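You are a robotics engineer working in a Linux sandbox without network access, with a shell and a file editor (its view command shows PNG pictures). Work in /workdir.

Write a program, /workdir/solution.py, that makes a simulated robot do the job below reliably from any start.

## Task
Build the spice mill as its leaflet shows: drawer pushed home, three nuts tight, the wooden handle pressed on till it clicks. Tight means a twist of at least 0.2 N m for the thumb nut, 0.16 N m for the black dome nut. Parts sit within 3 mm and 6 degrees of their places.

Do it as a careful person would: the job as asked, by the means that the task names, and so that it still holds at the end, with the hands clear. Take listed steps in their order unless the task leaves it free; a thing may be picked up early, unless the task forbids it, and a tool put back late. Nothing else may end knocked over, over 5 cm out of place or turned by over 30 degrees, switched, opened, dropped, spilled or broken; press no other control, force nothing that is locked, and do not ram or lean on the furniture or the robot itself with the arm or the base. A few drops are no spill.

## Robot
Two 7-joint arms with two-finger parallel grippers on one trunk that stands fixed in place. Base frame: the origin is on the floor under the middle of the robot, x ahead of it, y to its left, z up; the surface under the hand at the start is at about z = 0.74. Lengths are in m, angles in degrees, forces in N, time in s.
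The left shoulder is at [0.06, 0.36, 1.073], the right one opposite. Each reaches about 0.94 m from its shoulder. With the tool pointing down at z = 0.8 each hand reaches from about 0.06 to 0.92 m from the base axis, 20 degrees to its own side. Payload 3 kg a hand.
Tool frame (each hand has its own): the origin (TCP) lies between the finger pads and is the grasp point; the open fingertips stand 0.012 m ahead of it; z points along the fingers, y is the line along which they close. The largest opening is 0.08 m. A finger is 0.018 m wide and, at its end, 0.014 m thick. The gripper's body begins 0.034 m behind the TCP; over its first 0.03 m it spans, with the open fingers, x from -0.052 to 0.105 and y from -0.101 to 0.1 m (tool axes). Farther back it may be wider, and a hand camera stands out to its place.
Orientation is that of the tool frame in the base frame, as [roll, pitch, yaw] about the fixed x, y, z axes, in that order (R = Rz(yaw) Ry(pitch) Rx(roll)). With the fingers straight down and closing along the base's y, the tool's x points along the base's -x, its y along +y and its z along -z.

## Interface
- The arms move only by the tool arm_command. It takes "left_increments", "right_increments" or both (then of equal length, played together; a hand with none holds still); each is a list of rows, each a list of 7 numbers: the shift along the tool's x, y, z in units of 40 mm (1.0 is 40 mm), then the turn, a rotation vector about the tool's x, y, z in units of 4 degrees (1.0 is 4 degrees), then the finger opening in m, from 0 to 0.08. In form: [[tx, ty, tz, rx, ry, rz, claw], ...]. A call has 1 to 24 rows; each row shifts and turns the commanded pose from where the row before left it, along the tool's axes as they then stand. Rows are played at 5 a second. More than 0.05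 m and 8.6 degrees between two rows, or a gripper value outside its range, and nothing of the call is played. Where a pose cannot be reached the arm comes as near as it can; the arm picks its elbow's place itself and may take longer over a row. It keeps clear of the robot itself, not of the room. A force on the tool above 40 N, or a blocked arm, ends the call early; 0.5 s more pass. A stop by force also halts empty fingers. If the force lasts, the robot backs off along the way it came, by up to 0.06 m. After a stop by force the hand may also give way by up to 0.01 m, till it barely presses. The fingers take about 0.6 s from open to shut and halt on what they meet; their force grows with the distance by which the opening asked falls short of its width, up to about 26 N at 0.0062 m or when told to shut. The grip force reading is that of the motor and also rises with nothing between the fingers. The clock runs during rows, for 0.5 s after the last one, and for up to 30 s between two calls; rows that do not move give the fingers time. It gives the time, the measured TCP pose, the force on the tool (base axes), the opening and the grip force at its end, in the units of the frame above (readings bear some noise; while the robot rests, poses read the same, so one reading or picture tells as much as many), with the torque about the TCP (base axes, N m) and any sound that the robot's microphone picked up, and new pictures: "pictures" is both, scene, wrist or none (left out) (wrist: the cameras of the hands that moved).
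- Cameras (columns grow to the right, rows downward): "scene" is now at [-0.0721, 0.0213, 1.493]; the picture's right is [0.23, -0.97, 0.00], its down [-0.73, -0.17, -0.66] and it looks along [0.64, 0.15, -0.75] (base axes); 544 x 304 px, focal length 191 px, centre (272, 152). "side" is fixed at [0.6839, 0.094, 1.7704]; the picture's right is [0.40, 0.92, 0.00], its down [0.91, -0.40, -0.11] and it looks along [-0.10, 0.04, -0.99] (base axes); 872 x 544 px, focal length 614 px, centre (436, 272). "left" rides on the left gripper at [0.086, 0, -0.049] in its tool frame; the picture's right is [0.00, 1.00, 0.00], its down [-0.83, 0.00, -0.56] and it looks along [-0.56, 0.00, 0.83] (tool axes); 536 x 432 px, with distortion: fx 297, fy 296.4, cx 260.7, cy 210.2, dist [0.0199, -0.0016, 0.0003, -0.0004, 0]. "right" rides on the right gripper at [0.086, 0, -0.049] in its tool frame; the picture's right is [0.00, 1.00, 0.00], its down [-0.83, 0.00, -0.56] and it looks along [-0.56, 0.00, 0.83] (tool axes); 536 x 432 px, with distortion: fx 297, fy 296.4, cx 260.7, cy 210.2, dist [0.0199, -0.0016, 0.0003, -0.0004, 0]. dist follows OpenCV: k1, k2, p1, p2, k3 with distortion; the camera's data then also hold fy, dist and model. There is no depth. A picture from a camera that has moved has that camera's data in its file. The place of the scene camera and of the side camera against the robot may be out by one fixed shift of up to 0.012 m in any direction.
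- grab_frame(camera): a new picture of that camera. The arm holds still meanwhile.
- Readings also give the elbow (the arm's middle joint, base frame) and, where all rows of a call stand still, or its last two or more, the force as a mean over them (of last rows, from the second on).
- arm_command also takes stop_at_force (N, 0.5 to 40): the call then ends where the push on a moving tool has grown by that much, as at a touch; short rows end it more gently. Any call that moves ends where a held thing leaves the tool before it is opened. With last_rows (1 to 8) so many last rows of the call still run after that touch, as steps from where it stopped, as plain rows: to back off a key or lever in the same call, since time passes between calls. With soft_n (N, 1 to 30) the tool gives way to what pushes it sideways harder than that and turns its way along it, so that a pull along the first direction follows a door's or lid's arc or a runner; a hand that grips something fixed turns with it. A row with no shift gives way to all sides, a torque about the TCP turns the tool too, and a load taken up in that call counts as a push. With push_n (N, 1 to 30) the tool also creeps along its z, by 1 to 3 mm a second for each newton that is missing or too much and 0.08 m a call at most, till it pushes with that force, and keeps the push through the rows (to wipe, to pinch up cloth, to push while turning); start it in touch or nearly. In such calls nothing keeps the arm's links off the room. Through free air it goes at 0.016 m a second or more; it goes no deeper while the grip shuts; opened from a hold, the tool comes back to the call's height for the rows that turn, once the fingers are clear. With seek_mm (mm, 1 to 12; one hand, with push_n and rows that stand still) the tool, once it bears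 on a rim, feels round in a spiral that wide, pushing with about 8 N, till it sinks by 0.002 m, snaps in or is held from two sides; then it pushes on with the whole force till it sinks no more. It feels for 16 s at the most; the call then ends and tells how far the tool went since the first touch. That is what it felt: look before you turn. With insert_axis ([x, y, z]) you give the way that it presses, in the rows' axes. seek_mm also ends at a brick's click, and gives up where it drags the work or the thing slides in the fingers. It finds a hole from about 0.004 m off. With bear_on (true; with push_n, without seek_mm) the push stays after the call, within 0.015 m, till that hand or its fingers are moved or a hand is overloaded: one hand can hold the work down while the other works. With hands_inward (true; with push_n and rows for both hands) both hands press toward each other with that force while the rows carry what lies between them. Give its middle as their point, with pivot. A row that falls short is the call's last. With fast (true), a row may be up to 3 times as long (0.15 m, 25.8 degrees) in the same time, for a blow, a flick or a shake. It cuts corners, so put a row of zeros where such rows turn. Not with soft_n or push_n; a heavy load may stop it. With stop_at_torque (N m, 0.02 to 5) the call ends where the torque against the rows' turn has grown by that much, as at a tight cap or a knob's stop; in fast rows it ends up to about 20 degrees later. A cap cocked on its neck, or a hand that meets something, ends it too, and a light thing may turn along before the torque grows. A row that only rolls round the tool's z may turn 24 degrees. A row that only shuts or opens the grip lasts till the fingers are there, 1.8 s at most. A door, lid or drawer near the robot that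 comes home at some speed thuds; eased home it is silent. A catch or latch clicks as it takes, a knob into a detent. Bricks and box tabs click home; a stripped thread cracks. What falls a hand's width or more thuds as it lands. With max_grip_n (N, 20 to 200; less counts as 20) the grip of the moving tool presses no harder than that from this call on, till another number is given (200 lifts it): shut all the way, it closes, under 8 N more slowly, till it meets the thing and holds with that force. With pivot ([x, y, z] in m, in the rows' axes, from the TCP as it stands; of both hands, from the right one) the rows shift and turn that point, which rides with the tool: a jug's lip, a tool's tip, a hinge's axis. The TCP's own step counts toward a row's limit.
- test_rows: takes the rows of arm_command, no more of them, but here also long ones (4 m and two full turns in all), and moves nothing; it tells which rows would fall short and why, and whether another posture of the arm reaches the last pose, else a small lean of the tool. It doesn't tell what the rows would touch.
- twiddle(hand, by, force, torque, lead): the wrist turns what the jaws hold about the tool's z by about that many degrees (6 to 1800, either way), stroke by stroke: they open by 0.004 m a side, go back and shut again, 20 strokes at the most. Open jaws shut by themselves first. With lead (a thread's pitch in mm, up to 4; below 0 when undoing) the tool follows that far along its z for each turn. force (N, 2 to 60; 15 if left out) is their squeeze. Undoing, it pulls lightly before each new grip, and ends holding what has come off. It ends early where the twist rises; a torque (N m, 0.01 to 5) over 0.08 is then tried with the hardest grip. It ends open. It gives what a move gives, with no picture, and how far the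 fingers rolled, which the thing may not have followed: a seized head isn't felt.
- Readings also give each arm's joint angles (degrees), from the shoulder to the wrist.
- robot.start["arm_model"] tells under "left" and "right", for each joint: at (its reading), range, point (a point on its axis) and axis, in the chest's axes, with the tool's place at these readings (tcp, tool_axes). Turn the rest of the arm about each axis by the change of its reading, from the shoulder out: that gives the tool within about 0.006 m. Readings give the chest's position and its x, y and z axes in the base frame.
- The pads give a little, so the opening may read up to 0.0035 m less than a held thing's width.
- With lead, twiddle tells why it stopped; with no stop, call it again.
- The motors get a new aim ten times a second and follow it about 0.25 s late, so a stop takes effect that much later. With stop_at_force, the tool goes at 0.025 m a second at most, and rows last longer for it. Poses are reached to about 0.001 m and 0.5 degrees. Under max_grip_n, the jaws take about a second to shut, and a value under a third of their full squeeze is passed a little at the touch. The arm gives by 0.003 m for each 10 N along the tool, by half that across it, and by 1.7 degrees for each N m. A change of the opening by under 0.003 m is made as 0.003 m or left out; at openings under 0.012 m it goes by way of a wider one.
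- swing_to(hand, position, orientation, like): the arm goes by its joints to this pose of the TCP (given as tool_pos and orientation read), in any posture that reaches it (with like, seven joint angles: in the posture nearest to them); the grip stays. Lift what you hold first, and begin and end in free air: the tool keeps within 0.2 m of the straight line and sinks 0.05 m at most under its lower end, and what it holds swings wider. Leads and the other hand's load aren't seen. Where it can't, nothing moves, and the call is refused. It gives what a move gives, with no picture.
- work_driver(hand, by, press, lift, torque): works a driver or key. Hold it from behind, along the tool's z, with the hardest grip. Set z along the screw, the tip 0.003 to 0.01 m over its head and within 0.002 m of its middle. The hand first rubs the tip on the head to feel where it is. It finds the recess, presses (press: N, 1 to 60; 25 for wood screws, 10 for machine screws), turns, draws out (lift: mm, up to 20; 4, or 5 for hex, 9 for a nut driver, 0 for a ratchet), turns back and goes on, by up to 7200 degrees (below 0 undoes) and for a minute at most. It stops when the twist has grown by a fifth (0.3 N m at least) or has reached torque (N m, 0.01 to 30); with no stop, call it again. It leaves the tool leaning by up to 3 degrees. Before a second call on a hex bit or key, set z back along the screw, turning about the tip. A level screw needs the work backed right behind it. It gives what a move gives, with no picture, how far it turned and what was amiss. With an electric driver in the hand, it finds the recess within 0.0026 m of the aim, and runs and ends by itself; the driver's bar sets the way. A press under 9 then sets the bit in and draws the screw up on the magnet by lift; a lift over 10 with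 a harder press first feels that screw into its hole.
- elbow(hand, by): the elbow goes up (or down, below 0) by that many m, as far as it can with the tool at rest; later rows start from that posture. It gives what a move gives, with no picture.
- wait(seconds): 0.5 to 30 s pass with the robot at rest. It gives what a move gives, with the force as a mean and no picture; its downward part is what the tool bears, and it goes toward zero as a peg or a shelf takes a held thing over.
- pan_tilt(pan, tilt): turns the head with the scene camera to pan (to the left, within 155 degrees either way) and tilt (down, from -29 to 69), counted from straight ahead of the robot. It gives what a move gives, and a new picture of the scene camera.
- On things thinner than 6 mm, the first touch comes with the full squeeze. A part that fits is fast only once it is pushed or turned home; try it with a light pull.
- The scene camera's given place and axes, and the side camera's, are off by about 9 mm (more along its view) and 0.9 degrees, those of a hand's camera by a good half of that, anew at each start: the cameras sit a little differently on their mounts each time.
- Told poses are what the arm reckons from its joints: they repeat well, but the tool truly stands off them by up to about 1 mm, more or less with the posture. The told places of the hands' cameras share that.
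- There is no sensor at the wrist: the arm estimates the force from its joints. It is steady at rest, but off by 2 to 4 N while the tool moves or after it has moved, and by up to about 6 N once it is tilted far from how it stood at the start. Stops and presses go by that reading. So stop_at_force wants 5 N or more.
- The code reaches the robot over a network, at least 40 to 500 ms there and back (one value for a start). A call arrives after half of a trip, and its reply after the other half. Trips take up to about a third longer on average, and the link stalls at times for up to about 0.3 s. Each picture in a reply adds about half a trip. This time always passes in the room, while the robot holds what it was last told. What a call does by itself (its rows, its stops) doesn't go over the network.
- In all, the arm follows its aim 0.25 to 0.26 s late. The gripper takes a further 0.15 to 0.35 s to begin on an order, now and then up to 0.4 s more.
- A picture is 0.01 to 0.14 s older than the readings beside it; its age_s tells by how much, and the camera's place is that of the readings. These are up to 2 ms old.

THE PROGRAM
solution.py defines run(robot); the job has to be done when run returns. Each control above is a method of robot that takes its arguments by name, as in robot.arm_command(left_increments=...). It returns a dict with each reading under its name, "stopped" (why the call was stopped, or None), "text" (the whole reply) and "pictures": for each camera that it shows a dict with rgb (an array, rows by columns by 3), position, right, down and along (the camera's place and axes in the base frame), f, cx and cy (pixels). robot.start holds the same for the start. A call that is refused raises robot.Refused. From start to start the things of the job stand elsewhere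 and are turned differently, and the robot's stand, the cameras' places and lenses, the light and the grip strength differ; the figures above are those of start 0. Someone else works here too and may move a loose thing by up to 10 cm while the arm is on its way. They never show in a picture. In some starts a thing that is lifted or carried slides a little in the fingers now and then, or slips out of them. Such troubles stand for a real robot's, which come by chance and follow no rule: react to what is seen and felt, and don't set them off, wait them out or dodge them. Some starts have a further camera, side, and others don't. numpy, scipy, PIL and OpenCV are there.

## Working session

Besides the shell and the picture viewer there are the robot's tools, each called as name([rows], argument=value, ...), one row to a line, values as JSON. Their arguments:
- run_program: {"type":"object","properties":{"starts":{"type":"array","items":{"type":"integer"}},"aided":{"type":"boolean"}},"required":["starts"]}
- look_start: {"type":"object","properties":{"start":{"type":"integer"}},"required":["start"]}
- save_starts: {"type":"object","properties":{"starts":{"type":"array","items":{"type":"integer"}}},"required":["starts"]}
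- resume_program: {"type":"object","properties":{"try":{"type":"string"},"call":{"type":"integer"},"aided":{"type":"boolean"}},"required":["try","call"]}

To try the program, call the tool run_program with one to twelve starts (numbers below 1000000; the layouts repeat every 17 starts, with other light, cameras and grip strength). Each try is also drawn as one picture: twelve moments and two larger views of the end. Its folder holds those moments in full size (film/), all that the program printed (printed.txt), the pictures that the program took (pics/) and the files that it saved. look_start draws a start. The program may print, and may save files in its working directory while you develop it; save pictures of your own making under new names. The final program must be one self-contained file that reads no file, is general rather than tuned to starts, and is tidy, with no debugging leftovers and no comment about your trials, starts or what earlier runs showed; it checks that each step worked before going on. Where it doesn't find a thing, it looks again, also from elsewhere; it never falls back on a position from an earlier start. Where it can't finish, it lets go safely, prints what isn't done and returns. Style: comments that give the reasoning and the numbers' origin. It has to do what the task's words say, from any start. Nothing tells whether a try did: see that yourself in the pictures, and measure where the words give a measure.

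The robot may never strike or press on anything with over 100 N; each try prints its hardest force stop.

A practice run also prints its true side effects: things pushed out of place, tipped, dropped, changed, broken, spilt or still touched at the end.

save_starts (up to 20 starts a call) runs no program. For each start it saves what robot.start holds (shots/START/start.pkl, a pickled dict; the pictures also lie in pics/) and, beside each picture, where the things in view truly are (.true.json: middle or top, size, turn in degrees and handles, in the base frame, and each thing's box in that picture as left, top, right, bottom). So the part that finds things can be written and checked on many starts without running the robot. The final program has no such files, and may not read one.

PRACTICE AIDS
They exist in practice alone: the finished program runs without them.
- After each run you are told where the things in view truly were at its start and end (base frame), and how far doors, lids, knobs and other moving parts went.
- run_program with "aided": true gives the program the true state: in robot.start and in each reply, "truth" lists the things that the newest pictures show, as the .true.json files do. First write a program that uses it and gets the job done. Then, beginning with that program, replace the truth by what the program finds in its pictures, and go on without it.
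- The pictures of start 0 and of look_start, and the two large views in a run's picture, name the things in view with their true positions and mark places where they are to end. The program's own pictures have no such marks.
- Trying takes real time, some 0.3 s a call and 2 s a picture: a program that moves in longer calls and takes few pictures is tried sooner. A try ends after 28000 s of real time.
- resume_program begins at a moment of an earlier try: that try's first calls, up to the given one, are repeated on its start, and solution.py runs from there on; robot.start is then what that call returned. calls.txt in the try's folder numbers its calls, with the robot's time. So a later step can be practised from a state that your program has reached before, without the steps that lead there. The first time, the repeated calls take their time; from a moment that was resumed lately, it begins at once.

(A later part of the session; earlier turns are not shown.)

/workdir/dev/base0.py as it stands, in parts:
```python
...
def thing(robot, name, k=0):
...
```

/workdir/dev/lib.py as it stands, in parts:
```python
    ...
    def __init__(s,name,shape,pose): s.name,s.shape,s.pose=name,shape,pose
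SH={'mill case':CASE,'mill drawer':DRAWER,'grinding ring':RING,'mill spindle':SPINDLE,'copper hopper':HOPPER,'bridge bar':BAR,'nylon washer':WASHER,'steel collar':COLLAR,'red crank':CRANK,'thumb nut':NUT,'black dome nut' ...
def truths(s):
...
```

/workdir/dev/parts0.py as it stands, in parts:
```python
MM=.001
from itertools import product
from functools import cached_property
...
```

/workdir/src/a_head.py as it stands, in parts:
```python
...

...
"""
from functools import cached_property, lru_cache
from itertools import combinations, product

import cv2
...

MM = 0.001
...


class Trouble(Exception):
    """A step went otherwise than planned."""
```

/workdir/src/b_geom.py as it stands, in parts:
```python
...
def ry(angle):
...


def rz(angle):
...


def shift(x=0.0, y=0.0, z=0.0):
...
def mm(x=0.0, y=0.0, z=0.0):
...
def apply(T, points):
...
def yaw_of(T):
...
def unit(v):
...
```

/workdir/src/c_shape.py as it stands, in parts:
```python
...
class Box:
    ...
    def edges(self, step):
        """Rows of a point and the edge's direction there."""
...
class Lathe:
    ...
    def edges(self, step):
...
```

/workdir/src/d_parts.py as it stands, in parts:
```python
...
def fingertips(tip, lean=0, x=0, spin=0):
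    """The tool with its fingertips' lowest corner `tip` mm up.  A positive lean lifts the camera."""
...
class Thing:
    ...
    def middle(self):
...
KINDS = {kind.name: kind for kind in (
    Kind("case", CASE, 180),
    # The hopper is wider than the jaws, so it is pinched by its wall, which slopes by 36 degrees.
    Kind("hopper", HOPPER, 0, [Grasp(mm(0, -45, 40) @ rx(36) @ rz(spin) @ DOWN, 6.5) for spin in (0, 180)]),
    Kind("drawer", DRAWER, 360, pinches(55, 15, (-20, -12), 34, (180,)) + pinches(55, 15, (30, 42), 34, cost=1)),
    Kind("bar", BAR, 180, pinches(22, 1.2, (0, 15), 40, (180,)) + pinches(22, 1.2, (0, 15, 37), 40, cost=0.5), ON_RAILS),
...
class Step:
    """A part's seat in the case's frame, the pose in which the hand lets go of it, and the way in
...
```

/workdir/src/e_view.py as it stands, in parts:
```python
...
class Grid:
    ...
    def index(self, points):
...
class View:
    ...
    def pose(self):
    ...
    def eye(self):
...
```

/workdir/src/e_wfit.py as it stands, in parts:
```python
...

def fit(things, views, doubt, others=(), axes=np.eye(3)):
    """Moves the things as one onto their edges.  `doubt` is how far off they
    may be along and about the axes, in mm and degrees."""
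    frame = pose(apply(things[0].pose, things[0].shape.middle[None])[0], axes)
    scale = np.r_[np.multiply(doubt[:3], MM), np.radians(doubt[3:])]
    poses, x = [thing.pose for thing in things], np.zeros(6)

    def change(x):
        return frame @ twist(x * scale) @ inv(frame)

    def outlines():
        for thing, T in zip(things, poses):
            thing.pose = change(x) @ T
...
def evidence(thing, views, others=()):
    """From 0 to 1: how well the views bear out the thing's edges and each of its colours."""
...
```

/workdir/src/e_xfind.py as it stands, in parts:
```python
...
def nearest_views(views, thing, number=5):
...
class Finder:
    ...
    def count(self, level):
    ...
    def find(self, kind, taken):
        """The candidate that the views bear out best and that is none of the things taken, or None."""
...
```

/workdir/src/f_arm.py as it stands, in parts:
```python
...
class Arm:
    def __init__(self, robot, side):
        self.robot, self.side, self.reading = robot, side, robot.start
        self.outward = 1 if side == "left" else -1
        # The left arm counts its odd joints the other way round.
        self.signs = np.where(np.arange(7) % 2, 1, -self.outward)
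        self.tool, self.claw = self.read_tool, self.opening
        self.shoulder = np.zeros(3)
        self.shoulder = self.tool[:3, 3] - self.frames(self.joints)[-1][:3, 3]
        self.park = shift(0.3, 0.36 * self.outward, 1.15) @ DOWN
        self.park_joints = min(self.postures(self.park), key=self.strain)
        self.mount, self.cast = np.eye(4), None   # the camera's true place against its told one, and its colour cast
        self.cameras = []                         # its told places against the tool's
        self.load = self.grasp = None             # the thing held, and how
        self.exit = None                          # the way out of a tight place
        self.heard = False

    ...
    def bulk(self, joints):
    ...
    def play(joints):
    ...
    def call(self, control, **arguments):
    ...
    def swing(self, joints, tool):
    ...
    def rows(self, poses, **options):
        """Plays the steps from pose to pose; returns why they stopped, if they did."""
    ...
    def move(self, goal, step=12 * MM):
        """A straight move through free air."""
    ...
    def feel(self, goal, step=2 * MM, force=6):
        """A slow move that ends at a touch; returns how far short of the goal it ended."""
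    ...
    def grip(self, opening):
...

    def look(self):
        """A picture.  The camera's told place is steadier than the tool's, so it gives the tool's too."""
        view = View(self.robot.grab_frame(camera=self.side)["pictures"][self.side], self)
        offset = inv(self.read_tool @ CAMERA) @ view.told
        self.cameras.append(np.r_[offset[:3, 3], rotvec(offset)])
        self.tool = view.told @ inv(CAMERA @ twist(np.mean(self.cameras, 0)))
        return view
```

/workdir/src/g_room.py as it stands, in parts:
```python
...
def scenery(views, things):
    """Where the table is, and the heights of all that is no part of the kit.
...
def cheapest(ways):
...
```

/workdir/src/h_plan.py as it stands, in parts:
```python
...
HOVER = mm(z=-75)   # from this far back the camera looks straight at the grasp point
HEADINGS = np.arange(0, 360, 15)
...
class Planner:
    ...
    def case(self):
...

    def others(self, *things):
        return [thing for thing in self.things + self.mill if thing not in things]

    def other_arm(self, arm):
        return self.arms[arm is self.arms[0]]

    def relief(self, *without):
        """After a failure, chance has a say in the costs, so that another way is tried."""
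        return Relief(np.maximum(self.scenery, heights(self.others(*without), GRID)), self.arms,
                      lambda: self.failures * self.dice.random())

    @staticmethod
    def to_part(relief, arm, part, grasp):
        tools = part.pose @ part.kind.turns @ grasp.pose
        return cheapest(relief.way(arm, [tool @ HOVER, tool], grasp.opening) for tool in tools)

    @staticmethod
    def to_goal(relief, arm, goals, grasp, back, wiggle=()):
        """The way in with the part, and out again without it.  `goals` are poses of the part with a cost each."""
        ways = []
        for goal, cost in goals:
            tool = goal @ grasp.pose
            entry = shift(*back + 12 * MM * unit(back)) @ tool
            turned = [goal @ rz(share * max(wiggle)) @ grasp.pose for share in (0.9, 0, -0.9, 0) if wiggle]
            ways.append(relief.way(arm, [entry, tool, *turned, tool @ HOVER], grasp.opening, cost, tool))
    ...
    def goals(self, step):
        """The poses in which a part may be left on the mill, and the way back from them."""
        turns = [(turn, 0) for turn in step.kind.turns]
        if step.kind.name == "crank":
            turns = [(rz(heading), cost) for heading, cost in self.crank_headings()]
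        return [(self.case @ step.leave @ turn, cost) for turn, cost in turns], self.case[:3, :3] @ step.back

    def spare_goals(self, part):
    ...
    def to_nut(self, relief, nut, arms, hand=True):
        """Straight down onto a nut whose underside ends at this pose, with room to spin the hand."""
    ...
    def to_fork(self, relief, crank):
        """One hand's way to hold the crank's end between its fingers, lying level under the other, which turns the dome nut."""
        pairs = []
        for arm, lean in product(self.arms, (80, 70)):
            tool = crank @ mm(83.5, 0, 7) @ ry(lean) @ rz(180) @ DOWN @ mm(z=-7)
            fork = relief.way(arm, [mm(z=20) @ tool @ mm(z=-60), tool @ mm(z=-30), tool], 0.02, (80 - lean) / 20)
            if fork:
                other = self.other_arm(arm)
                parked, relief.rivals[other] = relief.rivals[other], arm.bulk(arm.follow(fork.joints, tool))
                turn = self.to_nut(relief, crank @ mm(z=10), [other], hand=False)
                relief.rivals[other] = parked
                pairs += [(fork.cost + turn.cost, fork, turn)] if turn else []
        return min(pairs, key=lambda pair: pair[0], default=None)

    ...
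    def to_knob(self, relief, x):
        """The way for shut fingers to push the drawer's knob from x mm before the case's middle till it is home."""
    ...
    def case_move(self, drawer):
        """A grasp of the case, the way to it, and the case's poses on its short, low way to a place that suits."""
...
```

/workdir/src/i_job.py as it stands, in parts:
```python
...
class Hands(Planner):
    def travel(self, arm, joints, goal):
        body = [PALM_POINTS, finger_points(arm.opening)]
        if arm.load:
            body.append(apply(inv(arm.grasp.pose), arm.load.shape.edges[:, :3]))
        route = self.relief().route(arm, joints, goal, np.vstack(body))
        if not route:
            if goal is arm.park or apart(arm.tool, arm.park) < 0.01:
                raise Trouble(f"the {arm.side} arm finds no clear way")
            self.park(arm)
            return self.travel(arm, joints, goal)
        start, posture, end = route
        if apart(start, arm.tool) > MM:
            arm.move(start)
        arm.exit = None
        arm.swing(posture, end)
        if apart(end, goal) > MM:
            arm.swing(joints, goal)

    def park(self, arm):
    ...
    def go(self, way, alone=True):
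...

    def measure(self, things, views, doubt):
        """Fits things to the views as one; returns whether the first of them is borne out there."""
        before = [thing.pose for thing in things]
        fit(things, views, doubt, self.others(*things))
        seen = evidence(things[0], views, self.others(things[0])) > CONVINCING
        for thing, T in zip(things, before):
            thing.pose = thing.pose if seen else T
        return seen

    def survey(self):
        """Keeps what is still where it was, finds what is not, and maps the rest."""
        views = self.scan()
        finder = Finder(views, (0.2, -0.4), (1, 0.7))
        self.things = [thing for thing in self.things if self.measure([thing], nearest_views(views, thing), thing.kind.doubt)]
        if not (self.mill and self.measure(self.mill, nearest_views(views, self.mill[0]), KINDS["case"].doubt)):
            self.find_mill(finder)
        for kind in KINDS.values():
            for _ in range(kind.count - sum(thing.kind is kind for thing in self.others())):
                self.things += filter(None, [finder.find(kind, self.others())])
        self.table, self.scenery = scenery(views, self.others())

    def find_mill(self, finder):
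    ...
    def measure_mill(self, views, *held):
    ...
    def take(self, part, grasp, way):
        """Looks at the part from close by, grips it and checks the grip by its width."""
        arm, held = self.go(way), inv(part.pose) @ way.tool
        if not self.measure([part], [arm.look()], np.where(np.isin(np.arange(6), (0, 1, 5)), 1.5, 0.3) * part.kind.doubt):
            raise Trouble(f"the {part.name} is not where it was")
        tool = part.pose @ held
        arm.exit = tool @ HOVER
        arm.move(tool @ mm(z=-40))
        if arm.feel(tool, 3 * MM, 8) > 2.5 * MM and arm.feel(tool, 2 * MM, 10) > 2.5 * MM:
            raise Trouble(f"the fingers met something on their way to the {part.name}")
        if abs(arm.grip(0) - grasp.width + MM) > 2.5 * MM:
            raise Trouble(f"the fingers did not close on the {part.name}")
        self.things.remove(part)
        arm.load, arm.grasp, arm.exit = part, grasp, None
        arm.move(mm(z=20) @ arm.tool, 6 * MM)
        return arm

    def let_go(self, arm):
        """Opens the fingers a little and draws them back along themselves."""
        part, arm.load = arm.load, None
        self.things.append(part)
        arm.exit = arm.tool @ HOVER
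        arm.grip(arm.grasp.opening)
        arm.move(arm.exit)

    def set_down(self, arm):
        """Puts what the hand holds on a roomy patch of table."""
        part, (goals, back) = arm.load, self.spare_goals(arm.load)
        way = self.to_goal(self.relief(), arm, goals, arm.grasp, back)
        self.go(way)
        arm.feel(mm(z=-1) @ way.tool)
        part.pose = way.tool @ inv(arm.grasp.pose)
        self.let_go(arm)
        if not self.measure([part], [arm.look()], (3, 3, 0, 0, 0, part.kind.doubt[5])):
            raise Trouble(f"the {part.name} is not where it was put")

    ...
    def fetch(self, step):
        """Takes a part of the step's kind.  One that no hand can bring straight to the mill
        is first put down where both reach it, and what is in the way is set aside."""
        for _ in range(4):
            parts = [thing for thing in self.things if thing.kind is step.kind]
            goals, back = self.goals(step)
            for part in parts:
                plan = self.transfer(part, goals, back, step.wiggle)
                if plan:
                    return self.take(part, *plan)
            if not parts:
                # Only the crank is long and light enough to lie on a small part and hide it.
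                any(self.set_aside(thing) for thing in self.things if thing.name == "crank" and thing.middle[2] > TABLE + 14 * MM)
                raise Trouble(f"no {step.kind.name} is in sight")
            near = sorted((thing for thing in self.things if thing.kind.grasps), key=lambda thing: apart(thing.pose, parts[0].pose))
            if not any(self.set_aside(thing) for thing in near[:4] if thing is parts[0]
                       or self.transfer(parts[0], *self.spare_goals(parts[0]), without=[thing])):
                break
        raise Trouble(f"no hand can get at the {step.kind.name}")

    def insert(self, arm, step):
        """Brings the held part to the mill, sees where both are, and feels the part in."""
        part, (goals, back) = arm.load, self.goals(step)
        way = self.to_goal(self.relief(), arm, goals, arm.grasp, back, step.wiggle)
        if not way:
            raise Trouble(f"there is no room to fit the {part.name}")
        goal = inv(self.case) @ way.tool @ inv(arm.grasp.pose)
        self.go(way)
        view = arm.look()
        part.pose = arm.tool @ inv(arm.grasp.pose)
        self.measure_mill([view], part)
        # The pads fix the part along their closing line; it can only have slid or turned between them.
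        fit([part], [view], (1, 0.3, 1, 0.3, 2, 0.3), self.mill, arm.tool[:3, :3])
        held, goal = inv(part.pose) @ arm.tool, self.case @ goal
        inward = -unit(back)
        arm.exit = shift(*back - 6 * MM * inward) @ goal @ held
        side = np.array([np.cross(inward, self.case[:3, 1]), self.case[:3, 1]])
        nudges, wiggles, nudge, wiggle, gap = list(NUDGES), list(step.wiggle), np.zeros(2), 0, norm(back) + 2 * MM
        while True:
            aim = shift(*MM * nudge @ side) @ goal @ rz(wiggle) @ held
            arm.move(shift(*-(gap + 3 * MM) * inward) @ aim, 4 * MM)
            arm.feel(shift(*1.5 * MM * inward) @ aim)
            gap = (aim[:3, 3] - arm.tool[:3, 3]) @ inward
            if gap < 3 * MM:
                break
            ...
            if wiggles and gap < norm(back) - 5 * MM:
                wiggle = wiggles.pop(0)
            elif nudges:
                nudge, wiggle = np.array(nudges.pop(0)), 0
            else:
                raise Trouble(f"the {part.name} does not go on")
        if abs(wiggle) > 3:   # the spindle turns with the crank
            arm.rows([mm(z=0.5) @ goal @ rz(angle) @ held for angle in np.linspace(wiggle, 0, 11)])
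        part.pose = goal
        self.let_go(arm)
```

```bash
cd /workdir && for r in 016 017 018; do echo "# $r"; grep -h "crank\|SOUND\|NEWKEY\|still\|spindle" runs/${r}_start4/printed.txt | cut -c1-150 | sed 's/wooden crank //;s/   TRUE //'| head -48; done
```

```text
# 016
mill spindle [0.489, 0.03, 0.843] -31.0 0 in case [  0.   0. 103.]
red crank [0.469, -0.004, 0.883] -122.0 1 in case [ 39.4  -0.3 143. ]
mill spindle [0.489, 0.03, 0.843] -31.0 0 in case [  0.   0. 103.]
red crank [0.469, -0.004, 0.883] -122.0 1 in case [ 39.4  -0.3 143. ]
handle [0.702, 0.098, 0.953] 120.0 78 in case [-165.4  150.5  213. ]
red crank [0.469, -0.004, 0.883] -122.0 1 in case [ 39.4  -0.3 143. ]
handle [0.446, -0.042, 0.918] -110.0 2 in case [ 83.9  -1.2 178. ]
red crank [0.468, -0.005, 0.882] -123.0 4 in case [ 40.8  -0.7 142. ]
handle [0.444, -0.042, 0.892] -110.0 2 in case [ 84.9  -3.  152. ]
red crank [0.469, -0.003, 0.883] -123.0 2 in case [ 38.6  -0.8 143. ]
handle [0.445, -0.04, 0.895] -111.0 2 in case [ 82.6  -3.1 155. ]
red crank [0.468, -0.004, 0.882] -123.0 4 in case [ 39.9  -1.2 142. ]
handle [0.444, -0.041, 0.892] -111.0 1 in case [ 84.   -3.5 152. ]
red crank [0.468, -0.003, 0.882] -123.0 4 in case [ 39.1  -1.7 142. ]
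handle [0.445, -0.04, 0.892] -112.0 1 in case [ 82.6  -3.1 152. ]
red crank [0.468, -0.003, 0.882] -123.0 4 in case [ 39.1  -1.7 142. ]
handle [0.445, -0.04, 0.893] -113.0 1 in case [ 82.6  -3.1 153. ]
red crank [0.469, -0.003, 0.882] -123.0 4 in case [ 38.6  -0.8 142. ]
handle [0.445, -0.04, 0.893] -113.0 1 in case [ 82.6  -3.1 153. ]
red crank [0.469, -0.002, 0.882] -123.0 4 in case [ 37.7  -1.3 142. ]
handle [0.445, -0.039, 0.892] -113.0 1 in case [ 81.8  -3.6 152. ]
red crank [0.469, -0.002, 0.883] -123.0 1 in case [ 37.7  -1.3 143. ]
handle [0.445, -0.039, 0.896] -113.0 1 in case [ 81.8  -3.6 156. ]
# 017
still [0.4446, -0.0405, 0.9224] [-6.7, -3.0, 18.9] [0.09, -0.06, -0.17] 0.0 None | 
red crank [0.469, -0.002, 0.882] -123.0 4 in case [ 37.7  -1.3 142. ]
handle [0.446, -0.039, 0.892] -113.0 1 in case [ 81.3  -2.7 152. ]
still [0.4448, -0.0406, 0.9222] [-5.9, -4.4, 25.0] [0.04, -0.13, -0.16] 0.0 None | 
red crank [0.47, -0.002, 0.882] -122.0 4 in case [ 37.2  -0.5 142. ]
handle [0.446, -0.039, 0.891] -113.0 3 in case [ 81.3  -2.7 151. ]
still [0.4448, -0.041, 0.9214] [-7.5, -8.1, 29.2] [0.06, -0.1, -0.2] 0.0 None | 
red crank [0.47, -0.002, 0.882] -122.0 4 in case [ 37.7  -1.3 142. ]
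handle [0.446, -0.039, 0.891] -113.0 3 in case [ 81.8  -3.6 151. ]
red crank [0.47, -0.002, 0.882] -122.0 4 in case [ 37.7  -1.3 142. ]
handle [0.446, -0.039, 0.891] -113.0 4 in case [ 81.8  -3.6 151. ]
red crank [0.47, -0.002, 0.883] -122.0 1 in case [ 37.7  -1.3 143. ]
handle [0.446, -0.039, 0.894] -113.0 1 in case [ 81.8  -3.6 154. ]
# 018
NEWKEY 2 arm_command left_mean force [1.08, 0.93, -0.44]
NEWKEY 2 arm_command right_mean force [-1.56, -0.6, -1.39]
NEWKEY 2 arm_command right joints allow a turn about the tool's z of [50.0, -280.0]
still [0.4449, -0.0407, 0.9222] [-5.0, -2.9, 21.1] [0.02, -0.13, -0.23] 0.0 None | 
red crank [0.469, -0.002, 0.882] -123.0 4 in case [ 37.7  -1.3 142. ]
handle [0.446, -0.039, 0.892] -113.0 1 in case [ 81.3  -2.7 152. ]
handle [0.445, -0.039, 0.893] -113.0 2 in case [ 81.8  -3.6 153. ]
still [0.4447, -0.04, 0.922] [-4.2, -4.3, 24.4] [-0.02, 0.14, -0.13] 0.0 None | 
red crank [0.469, -0.002, 0.882] -123.0 4 in case [ 37.7  -1.3 142. ]
handle [0.445, -0.039, 0.891] -114.0 1 in case [ 81.8  -3.6 151. ]
NEWKEY 9 arm_command heard snap
SOUND 9 arm_command heard: snap
handle [0.444, -0.04, 0.891] -113.0 4 in case [ 83.1  -4.  151. ]
still [0.4441, -0.0407, 0.9215] [-5.4, -4.1, 29.7] [0.06, -0.12, -0.07] 0.0 None | 
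red crank [0.469, -0.002, 0.882] -123.0 4 in case [ 38.2  -2.2 142. ]
handle [0.445, -0.039, 0.891] -113.0 4 in case [ 82.3  -4.5 151. ]
handle [0.445, -0.039, 0.891] -114.0 4 in case [ 82.3  -4.5 151. ]
red crank [0.47, -0.002, 0.882] -123.0 4 in case [ 37.7  -1.3 142. ]
handle [0.446, -0.039, 0.891] -114.0 4 in case [ 81.8  -3.6 151. ]
red crank [0.468, -0.004, 0.884] -123.0 2 in case [ 40.4  -2.1 144. ]
handle [0.444, -0.041, 0.895] -114.0 2 in case [ 84.5  -4.3 155. ]
red crank [0.468, -0.004, 0.885] -123.0 1 in case [ 40.4  -2.1 145. ]
handle [0.444, -0.041, 0.897] -114.0 1 in case [ 84.5  -4.3 157. ]
red crank [0.468, -0.004, 0.887] -123.0 1 in case [ 40.4  -2.1 147. ]
handle [0.444, -0.041, 0.899] -113.0 1 in case [ 84.5  -4.3 159. ]
red crank [0.468, -0.004, 0.889] -123.0 1 in case [ 40.4  -2.1 149. ]
handle [0.444, -0.041, 0.901] -113.0 1 in case [ 84.5  -4.3 161. ]
red crank [0.468, -0.004, 0.892] -122.0 1 in case [ 40.4  -2.1 152. ]
handle [0.444, -0.041, 0.903] -113.0 1 in case [ 84.5  -4.3 163. ]
red crank [0.468, -0.005, 0.894] -122.0 1 in case [ 41.3  -1.6 154. ]
handle [0.444, -0.041, 0.905] -113.0 1 in case [ 84.5  -4.3 165. ]
red crank [0.468, -0.005, 0.896] -122.0 1 in case [ 41.3  -1.6 156. ]
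handle [0.444, -0.041, 0.907] -113.0 1 in case [ 84.5  -4.3 167. ]
red crank [0.468, -0.005, 0.898] -122.0 1 in case [ 41.3  -1.6 158. ]
handle [0.444, -0.042, 0.909] -113.0 1 in case [ 85.4  -3.8 169. ]
```

```bash
cd /workdir && cat dev/t10.py dev/t11.py dev/t7.py; grep -h "crank\|dome\|twiddle" runs/013_start4/printed.txt | cut -c1-170 | sed 's/   TRUE //' | head -24; head -8 runs/014_start4/printed.txt | cut -c1-170
```

```text
def run(robot):
    b=B2(robot); h='right'; b.claw[h]=0; b.claw['left']=.04; show(b); C=P('mill case')
    for a in (-15,-15,12):
        b.line(h,b.T(h)@rz(-a),ang=3,hold=2,pictures='none'); show(b,'red crank','mill spindle')
    b.grip(h,.04); b.line(h,mm(z=80)@b.T(h)); show(b,'red crank','mill spindle'); b.swing(h,PARK[h]); h='left'
    print('DOME'); g=mm(z=16)@ry(-0)@DOWN
    pick(b,h,shift(.67,.402,.74)@rz(61)@g,.04,lift=.21); show(b,'black dome nut')
    G=shift(*(C@mm(0,0,143))[:3,3])@rz(-29)@g
    b.swing(h,mm(z=60)@G); b.line(h,mm(z=20)@G,hold=2); b.shot(h,'dn0'); show(b,'black dome nut')
    b.line(h,mm(z=-3)@G,step=.002,stop_at_force=6,hold=1); show(b,'black dome nut'); b.shot(h,'dn1')
    for k in range(3):
        tw(b,h,by=720,lead=1,torque=.2); show(b,'black dome nut','red crank','mill spindle')
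def run(robot):
    b=B2(robot); h='right'; b.claw[h]=.04; b.claw['left']=0; show(b); C=P('mill case')
    G=C@mm(83.5,0,140)@ry(80)@rz(180)@DOWN@mm(z=-7)
    b.swing(h,mm(z=20)@G@mm(z=-90)); b.grip(h,.02); b.line(h,G@mm(z=-40)); b.shot(h,'hold0'); b.line(h,G,step=.005,stop_at_force=8,hold=1); b.shot(h,'hold1')
    h='left'
    for by in (60,1080,1080,1080):
        tw(b,h,by=by,lead=1,torque=.25); show(b,'black dome nut','red crank','mill spindle'); print(b.last['right_contact_force'],b.last['right_tool_pos'])
        if b.last['stopped']: break
    b.shot('right','hold2'); b.shot('scene','hold3')
    for t in (.16,.2,.25,.3):
        tw(b,h,by=20,lead=1,torque=t); show(b,'black dome nut','red crank')
def run(robot):
    b=B2(robot); h='right'; b.claw[h]=0; b.claw['left']=.02
    b.grip(h,.035); b.line(h,mm(z=80)@b.T(h)); show(b,'bridge bar')
    C=P('mill case'); g=mm(z=17)@DOWN
    pick(b,h,shift(.75,.015,.74)@rz(25)@g,.045,lift=.18)
    G=shift(*(C@mm(64,0,125))[:3,3])@rz(61)@g
    b.swing(h,mm(z=50)@G); b.line(h,mm(z=6)@G,hold=2); b.shot(h,'tn0'); show(b,'thumb nut')
    b.line(h,mm(z=-10)@G,step=.002,stop_at_force=6,hold=1); show(b,'thumb nut')
    tw(b,h,by=360,lead=1,torque=.25); show(b,'thumb nut'); b.shot(h,'tn1')
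    tw(b,h,by=1800,lead=1,torque=.25); show(b,'thumb nut','mill case'); b.shot(h,'tn2')
red crank [0.471, -0.005, 0.884] -117.0 0 in case [ 39.3   1.9 144. ]
red crank [0.463, 0.001, 0.884] -132.0 0 in case [ 38.1  -8.  144. ]
red crank [0.469, -0.004, 0.884] -120.0 0 in case [ 39.4  -0.3 144. ]
red crank [0.47, -0.004, 0.882] -121.0 5 in case [ 38.9   0.5 142. ]
black dome nut [0.67, 0.402, 0.961] -58.0 1 in case [-412.7  -29.2  221. ]
black dome nut [0.489, 0.028, 0.914] -148.0 0 in case [  1.7   1.  174. ]
black dome nut [0.49, 0.029, 0.9] -148.0 0 in case [  0.4   1.4 160. ]
twiddle {'by': 720, 'lead': 1, 'torque': 0.2} 635.5 [0.4893, 0.0309, 0.906] [179.5, -0.8, -29.7] 0.0394 | fingers rolled: 720.0 / strokes: 5
red crank [0.499, 0.068, 0.881] 76.0 7 in case [-37.9 -10.3 141. ]
black dome nut [0.49, 0.03, 0.9] -148.0 0 in case [ -0.5   0.9 160. ]
twiddle {'by': 720, 'lead': 1, 'torque': 0.2} 689.1 [0.4895, 0.0309, 0.9064] [179.0, -1.0, -30.1] 0.0394 | fingers rolled: 720.0 / strokes: 5
red crank [0.48, -0.008, 0.882] -104.0 5 in case [ 37.4  11.2 142. ]
black dome nut [0.49, 0.03, 0.899] -148.0 0 in case [ -0.5   0.9 159. ]
twiddle {'by': 720, 'lead': 1, 'torque': 0.2} 742.5 [0.4883, 0.0317, 0.9063] [178.3, -1.5, -29.8] 0.0394 | fingers rolled: 720.0 / strokes: 5
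red crank [0.529, 0.031, 0.881] 2.0 7 in case [-20.9  34.1 141. ]
black dome nut [0.489, 0.03, 0.899] -146.0 0 in case [  0.   0. 159.]
grip 0.02 0.0195 0.0 [-4.9, 3.7, 2.8] None
line [ 0.1  0.2 -0.6] [-4.1, 3.6, 3.2] [-0.54, -0.39, -0.37] 0.0195 | 
twiddle {'by': 60, 'lead': 1, 'torque': 0.25} 611.8 [0.4888, 0.0306, 0.9057] [179.7, 0.3, 90.7] 0.0394 | fingers rolled: 60.0 / strokes: 1
   TRUE mill spindle [0.49, 0.03, 0.843] -41.0 0 in case [ -0.5   0.9 103. ]
   TRUE red crank [0.469, -0.003, 0.884] -122.0 1 in case [ 38.6  -0.8 144. ]
   TRUE black dome nut [0.49, 0.03, 0.9] 152.0 0 in case [ -0.5   0.9 160. ]
[-4.2, 3.6, 3.3] [0.4438, -0.0482, 0.8806]
twiddle {'by': 1080, 'lead': 1, 'torque': 0.25} 680.1 [0.4892, 0.0302, 0.9024] [-179.8, -0.2, -79.2] 0.0398 | fingers rolled: 1070.0 / strokes: 7
```

```bash
cd /workdir && python - <<'EOF'
import re
def sub(f,a,b,n=1):
    s=open(f).read(); assert s.count(a)>=1,(f,a); open(f,'w').write(s.replace(a,b) if n==0 else s.replace(a,b,n))
# fit about a given frame
sub('src/e_wfit.py','''def fit(things, views, doubt, others=(), axes=np.eye(3)):
    """Moves the things as one onto their edges.  `doubt` is how far off they
    may be along and about the axes, in mm and degrees."""
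    frame = pose(apply(things[0].pose, things[0].shape.middle[None])[0], axes)
''','''def fit(things, views, doubt, others=(), frame=None):
    """Moves the things as one onto their edges.  `doubt` is how far off they may be along and
    about the axes, in mm and degrees: those of `frame`, or else level ones through their middle."""
    frame = shift(*things[0].middle) if frame is None else frame
''')
sub('src/a_head.py','cached_property, lru_cache','cached_property, lru_cache')
sub('src/a_head.py','from itertools import combinations, product','from itertools import product')
sub('src/f_arm.py','''        self.exit = None                          # the way out of a tight place
''','''        self.exit = None                          # the opening and the pose by which to leave a tight place
''')
sub('src/f_arm.py','''    def look(self):''','''    def leave(self):
        """Backs out of a tight place, letting go of all but a load."""
        if self.exit:
            (opening, goal), self.exit = self.exit, None
            if not self.load:
                self.grip(opening)
            self.move(goal)

    def look(self):''')
sub('src/h_plan.py','''    def others(self''','''    def base(self, step):
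        """The handle sits on the crank, and all else has its seat in the case's frame."""
        return self.mill[-2 if self.mill[-1].name == "dome" else -3] if step.kind.name == "handle" else self.mill[0]

    def others(self''')
sub('src/h_plan.py','''        return [(self.case @ step.leave @ turn, cost) for turn, cost in turns], self.case[:3, :3] @ step.back
''','''        base = self.base(step).pose
        return [(base @ step.leave @ turn, cost) for turn, cost in turns], base[:3, :3] @ step.back
''')
sub('src/h_plan.py','crank @ mm(83.5, 0, 7) @ ry(lean)','crank @ mm(83.5, 0, -2) @ ry(lean)')
EOF
grep -n "Step" src/d_parts.py | head -3
```

```text
102:class Step:
114:    Step("drawer", mm(30, 0, 12), (64, 0, 0), mm(48, 0, 1)),
115:    Step("ring", mm(z=56), 8),
```

```bash
cd /workdir && python - <<'EOF'
def sub(f,a,b,n=1):
    s=open(f).read(); assert s.count(a)>=1,(f,a); open(f,'w').write(s.replace(a,b,n))
s=open('src/d_parts.py').read()
s=s[:s.index('class Step:')]+'''class Step:
    """A part's seat in the frame of what it goes `on`, the pose in which the hand lets go of it, and the way in mm
    back from there to where it is clear of the mill.  `slack` is its play when let go, in mm and degrees."""

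    def __init__(self, name, seat, back, leave=np.eye(4), wiggle=(), slack=(0.5, 0.5, 2, 0, 0, 0), on="case"):
        self.kind, self.seat, self.leave = KINDS[name], seat, leave @ seat
        self.wiggle, self.slack, self.on = wiggle, slack, on
        self.back = np.array(back if np.ndim(back) else (0, 0, back)) * MM


# The leaflet's order.  Nuts slide on till 6 mm over their seats, where the thread begins.  The wiggles
# are turns to try: the bar has two studs to meet, and the crank's square hole has 17 degrees of play.
CRANK_SLACK = (0.5, 0.5, 1.5, 1, 4, 6)
STEPS = [
    Step("drawer", mm(30, 0, 12), (64, 0, 0), mm(48, 0, 1), slack=(3, 0.7, 0.5, 0, 0, 1)),
    Step("ring", mm(z=56), 8),
    Step("spindle", mm(z=51), 27, slack=(0.3, 0.3, 2, 1, 1, 0)),
    Step("hopper", mm(z=64), 92),
    Step("bar", mm(z=105), 51, wiggle=(1, -1, 2, -2)),
    Step("nut", mm(64, 0, 113), 6.4, mm(z=5.6)),
    Step("nut", mm(-64, 0, 113), 6.4, mm(z=5.6)),
    Step("washer", mm(z=113), 43),
    Step("collar", mm(z=117), 39),
    Step("crank", mm(z=133), 23, wiggle=(13, 26, 39, -13, -26, -39, 45, 19, -19, 32, -32, 6, -6), slack=CRANK_SLACK),
    Step("dome", mm(z=143), 7, mm(z=6)),
    Step("handle", mm(83.5, 0, 4), 16, mm(z=2), on="crank"),
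]
'''
open('src/d_parts.py','w').write(s)
sub('src/h_plan.py','''    def base(self, step):
        """The handle sits on the crank, and all else has its seat in the case's frame."""
        return self.mill[-2 if self.mill[-1].name == "dome" else -3] if step.kind.name == "handle" else self.mill[0]
''','''    def fitted(self, name):
        return [part for part in self.mill if part.name == name][-1]

    def loose(self, name):
        return [thing for thing in self.things if thing.name == name]
''')
sub('src/h_plan.py','base = self.base(step).pose','base = self.fitted(step.on).pose')

f='src/i_job.py'
sub(f,'''        route = self.relief().route(arm, joints, goal, np.vstack(body))
''','''        relief, other = self.relief(), self.other_arm(arm)
        relief.rivals[arm] = other.bulk(other.joints)
        route = relief.route(arm, joints, goal, np.vstack(body))
''')
sub(f,'''        arm.exit = None
        arm.swing(posture''','''        arm.swing(posture''')
sub(f,'''    def measure(self, things, views, doubt):''','''    def measure(self, things, views, doubt, frame=None):''')
sub(f,'''        fit(things, views, doubt, self.others(*things))''','''        fit(things, views, doubt, self.others(*things), frame)''')
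sub(f,'''        self.table, self.scenery = scenery(views, self.others())
''','''        self.check_last(finder)
        self.table, self.scenery = scenery(views, self.others())

    def check_last(self, finder):
        """The part fitted last may have come off again; then it shows better on the table than on the mill."""
        last = self.mill[-1]
        stray = len(self.mill) > 1 and finder.find(last.kind, self.others())
        if stray:
            on_mill, on_table = (evidence(thing, nearest_views(finder.views, thing), self.others(last)) for thing in (last, stray))
            if on_table > on_mill:
                self.mill.pop()
                self.things.append(stray)
''')
sub(f,'''        arm.exit = tool @ HOVER
        arm.move(tool @ mm(z=-40))''','''        arm.exit = grasp.opening, tool @ HOVER
        arm.move(tool @ mm(z=-40))''')
sub(f,'''    def let_go(self, arm):
        """Opens the fingers a little and draws them back along themselves."""
        part, arm.load = arm.load, None
        self.things.append(part)
        arm.exit = arm.tool @ HOVER
        arm.grip(arm.grasp.opening)
        arm.move(arm.exit)
''','''    @staticmethod
    def let_go(arm):
        """Opens the fingers a little and draws them back along themselves."""
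        arm.load, arm.exit = None, (arm.grasp.opening, arm.tool @ HOVER)
        arm.leave()
''')
sub(f,'''        part.pose = way.tool @ inv(arm.grasp.pose)
        self.let_go(arm)''','''        part.pose = way.tool @ inv(arm.grasp.pose)
        self.things.append(part)
        self.let_go(arm)''')
sub(f,'''            parts = [thing for thing in self.things if thing.kind is step.kind]
''','''            parts = self.loose(step.kind.name)
''')
sub(f,'''        goal = inv(self.case) @ way.tool @ inv(arm.grasp.pose)
''','''        base = self.fitted(step.on)
        goal = inv(base.pose) @ way.tool @ inv(arm.grasp.pose)
''')
sub(f,'''        fit([part], [view], (1, 0.3, 1, 0.3, 2, 0.3), self.mill, arm.tool[:3, :3])
        held, goal = inv(part.pose) @ arm.tool, self.case @ goal
        inward = -unit(back)
        arm.exit = shift(*back - 6 * MM * inward) @ goal @ held
''','''        fit([part], [view], (1, 0.3, 1, 0.3, 2, 0.3), self.mill, arm.tool)
        if base.name == "crank":
            fit([base], [view], CRANK_SLACK, [part, *self.others(base)], base.pose)
        held, goal = inv(part.pose) @ arm.tool, base.pose @ goal
        inward = -unit(back)
        arm.exit = arm.grasp.opening, shift(*back - 6 * MM * inward) @ goal @ held
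''')
sub(f,'''        part.pose = goal
        self.let_go(arm)''','''        part.pose = goal
        self.mill.append(part)
        self.let_go(arm)''')
EOF
cat > src/j_build.py <<'EOF'
# ---------------------------------------------------------------------------
# The job.  Each piece of work may be begun anew after a failure: it first
# looks at how far things have got.
# ---------------------------------------------------------------------------

ATTEMPTS = 6


class Builder(Hands):
    def inspect(self, arm, step):
        """Looks at the mill; returns how far the step's part is from its seat, in mm along the seat's axes."""
        view, part = arm.look(), self.fitted(step.kind.name)
        self.measure_mill([view])
        if not self.measure([part], [view], step.slack, part.pose):
            raise Trouble(f"the {part.name} does not show on the mill")
        return (inv(self.fitted(step.on).pose @ step.seat) @ part.pose)[:3, 3] / MM

    def settle_case(self):
        """Moves the case if the drawer or the hands lack room where it stands."""
        move = self.case_move()
        if not move:
            return
        grasp, way, path = move
        arm = self.go(way)
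        arm.grip(0)
        self.measure_mill([arm.look()])
        tool = self.case @ grasp.pose
        arm.exit = 0, tool @ HOVER
        arm.move(tool @ mm(z=-20))
        if arm.feel(tool) > 2 * MM or abs(arm.grip(0.08) - grasp.width) > 4 * MM:
            raise Trouble("the fingers found no hold in the case")
        # One run of rows that ends as high as it began, since the arm sags under the case.
        stops = [tool, *(T @ grasp.pose for T in path)]
        stopped = arm.rows([tool] + [T for a, b in zip(stops, stops[1:]) for T in steps_to(a, b, 6 * MM)] + stops[-1:] * 2)
        self.mill[0].pose = arm.tool @ inv(grasp.pose) if stopped else path[-1]
        arm.exit = 0, arm.tool @ HOVER
        arm.leave()
        if stopped:
            raise Trouble(f"the case did not get to its place: {stopped}")
        self.measure_mill([arm.look()])

    def push_drawer(self, step):
        drawer = self.fitted("drawer")
        knob = (inv(self.case) @ drawer.pose @ mm(64.5))[0, 3] / MM
        way = self.to_knob(self.relief(drawer), knob)
        arm = self.go(way)
        start, end = (inv(self.case) @ T for T in (way.hover @ inv(HOVER), way.tool))
        if self.inspect(arm, step)[0] < 1:
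            return
        arm.exit = 0, self.case @ start @ HOVER
        arm.move(self.case @ start)
        # The push ends 1.5 mm beyond home, which the arm's give takes up.
        arm.exit = 0, self.case @ end @ HOVER
        arm.feel(self.case @ end, 3 * MM, 15)
        drawer.pose = self.case @ mm(max(0, (inv(self.case @ end @ inv(self.case)) @ arm.tool @ inv(self.case))[0, 3])) @ step.seat
        arm.move(shift(*4 * MM * self.case[:3, 0]) @ arm.tool)
        arm.leave()
        if self.inspect(arm, step)[0] > 1.5:
            raise Trouble("the drawer is not home")

    def screw(self, way, step, torque, alone=True):
        """Screws a nut down till the twist rises to `torque`, and checks that this came at its seat."""
        arm, nut, grasp = self.go(way, alone), self.fitted(step.kind.name), KINDS["nut"].grasps[0]
        held = inv(self.case @ step.seat) @ way.tool
        tool = self.case @ mm(z=max(0, self.inspect(arm, step)[2])) @ step.seat @ held
        arm.exit = grasp.opening, tool @ HOVER
        arm.move(tool @ mm(z=-30))
        if arm.feel(tool, 3 * MM, 8) > 3 * MM:
            raise Trouble(f"the fingers met something on their way to the {nut.name}")
        tight = False
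        for _ in range(4):   # the threads take six turns, and a call makes nearly three
            tight = tight or "twist" in str(arm.call("twiddle", hand=arm.side, by=1080, lead=1, force=30, torque=torque))
        nut.pose = self.case @ step.seat
        arm.claw, arm.exit = arm.opening, (grasp.opening, arm.tool @ HOVER)
        arm.leave()
        if self.inspect(arm, step)[2] > 1.5 or not tight:
            raise Trouble(f"the {nut.name} is not tight on its seat")
        nut.pose = self.case @ step.seat
        return arm

    def tighten_nut(self, step):
        way = self.to_nut(self.relief(self.fitted("nut")), self.case @ step.seat, self.arms)
        self.screw(way, step, 0.3)   # half as much again as is asked, since the wrist's reading is rough

    @property
    def crank_heading(self):
        return yaw_of(inv(self.case) @ self.fitted("crank").pose)

    def see_crank(self, arm):
        view, crank = arm.look(), self.fitted("crank")
        self.measure_mill([view])
        if not self.measure([crank], [view], CRANK_SLACK, crank.pose):
            raise Trouble("the crank does not show on the mill")

    def tighten_dome(self, step):
        """The spindle turns freely, so one hand holds the crank back while the other turns the nut."""
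        crank = self.case @ mm(z=133) @ rz(self.crank_heading)
        _, fork, way = self.to_fork(self.relief(self.fitted("crank"), self.fitted("dome")), crank) or (0, None, None)
        holder = self.go(fork)
        holder.exit = fork.opening, fork.tool @ mm(z=-60)
        holder.move(fork.tool @ mm(z=-30))
        if holder.feel(fork.tool, 3 * MM, 8) > 4 * MM:
            raise Trouble("the fingers met the crank's end")
        self.park(self.screw(way, step, 0.25, alone=False))
        holder.leave()

    def aim_crank(self, step):
        """Turns the crank to the drawer's end by its hub and the dome nut together, which loosens nothing."""
        for _ in range(3):
            crank, dome = self.fitted("crank"), self.fitted("dome")
            relief, heading = self.relief(crank, dome), self.crank_heading
            grasps = [mm(z=133) @ fingertips(6, spin=spin) for spin in (0, 90, 180, 270)]
            tools = [[self.case @ rz(angle) @ grasp for angle in np.linspace(heading, 0, 5)] for grasp in grasps]
            way = cheapest(relief.way(arm, [path[0] @ HOVER, *path, path[-1] @ HOVER], 0.038, tool=path[0])
                           for arm in self.arms for path in tools)
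            arm = self.go(way)
            grasp = inv(self.case @ rz(heading)) @ way.tool
            self.see_crank(arm)
            heading = self.crank_heading
            if abs(heading) < 2:
                return
            tool = self.case @ rz(heading) @ grasp
            arm.exit = way.opening, tool @ HOVER
            arm.move(tool @ mm(z=-30))
            if arm.feel(tool, 3 * MM, 8) > 2.5 * MM or abs(arm.grip(0) - 0.0245) > 3 * MM:
                raise Trouble("the fingers did not close on the crank's hub")
            arm.exit = way.opening, self.case @ grasp @ HOVER
            arm.move(self.case @ grasp)
            crank.pose = self.case @ mm(z=133)
            arm.leave()
            self.see_crank(arm)
            if abs(self.crank_heading) < 3:
                return
        raise Trouble("the crank does not stay at the drawer's end")

    def press_handle(self, step):
        """Presses with shut fingertips.  The crank gives by 4 degrees till it lies on the thumb nut, and the
        handle clicks only when it stands along its pin, so the tips go with it and then feel to either side."""
        handle, crank = self.fitted("handle"), self.fitted("crank")
        relief = self.relief(handle, crank)
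        tools = crank.pose @ step.leave @ rz(HEADINGS) @ fingertips(36)
        way = cheapest(relief.way(arm, [tool @ HOVER, tool @ mm(z=10)], 0, tool=tool) for arm in self.arms for tool in tools)
        arm = self.go(way)
        held = inv(crank.pose) @ way.tool
        self.see_crank(arm)
        level = self.case @ mm(z=133) @ rz(self.crank_heading)
        bent = level @ mm(z=5) @ ry(4) @ mm(z=-5) @ held
        arm.exit, arm.heard = (0, level @ held @ HOVER), False
        arm.move(level @ held @ mm(z=-8))
        arm.rows([arm.tool, level @ held, *steps_to(level @ held, bent @ mm(z=2), 2 * MM)])
        for force, x, y in (26, 0, 0), (30, 1.5, 0), (30, -1.5, 0), (30, 0, 1.5), (30, 0, -1.5):
            aside = shift(*level[:3, :3] @ [x * MM, y * MM, 0]) @ arm.tool
            if not arm.heard:
                arm.rows([arm.tool, *[aside] * 12, *[arm.tool] * 2], push_n=force)
        arm.move(level @ held @ mm(z=-5), 3 * MM)
        arm.leave()
        if not arm.heard:
            raise Trouble("the handle has not clicked")

    def build(self, step):
        if len(self.mill) < STEPS.index(step) + 2:
            arm = self.fetch(step)
            self.insert(arm, step)
            off = self.inspect(arm, step) - (inv(step.seat) @ step.leave)[:3, 3] / MM
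            if off[2] > 3:
                raise Trouble(f"the {step.kind.name} stands {off[2]:.0f} mm too high")
            if step.kind.name in ("crank", "dome"):
                self.see_crank(arm)
        for finish in {"drawer": [self.push_drawer], "nut": [self.tighten_nut], "dome": [self.tighten_dome, self.aim_crank],
                       "handle": [self.press_handle]}.get(step.kind.name, []):
            finish(step)

    def recover(self):
        """Backs out, sees afresh where everything is, and empties the hands."""
        for arm in self.arms:
            arm.leave()
        self.survey()
        for arm in self.arms:
            if arm.load:
                self.set_down(arm)

    def persist(self, work, *arguments):
        for attempt in range(ATTEMPTS):
            self.failures = attempt
            try:
                if attempt or not self.mill:
                    self.recover()
                work(*arguments)
                return True
            except Trouble as trouble:
                print(f"Attempt {attempt + 1} failed: {trouble}.")
        return False

    def rest(self):
        for arm in self.arms:
            try:
                arm.leave()
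                if arm.load:
                    self.set_down(arm)
                self.park(arm)
            except Trouble as trouble:
                print(f"The {arm.side} arm stays where it is: {trouble}.")


def run(robot):
    builder, left = Builder(robot), list(STEPS)
    if builder.persist(builder.settle_case):
        while left and builder.persist(builder.build, left[0]):
            left.pop(0)
    builder.rest()
    print("Not done: " + ", ".join(step.kind.name for step in left) if left else "The mill is built.")
EOF
```

```text
(no output)
```

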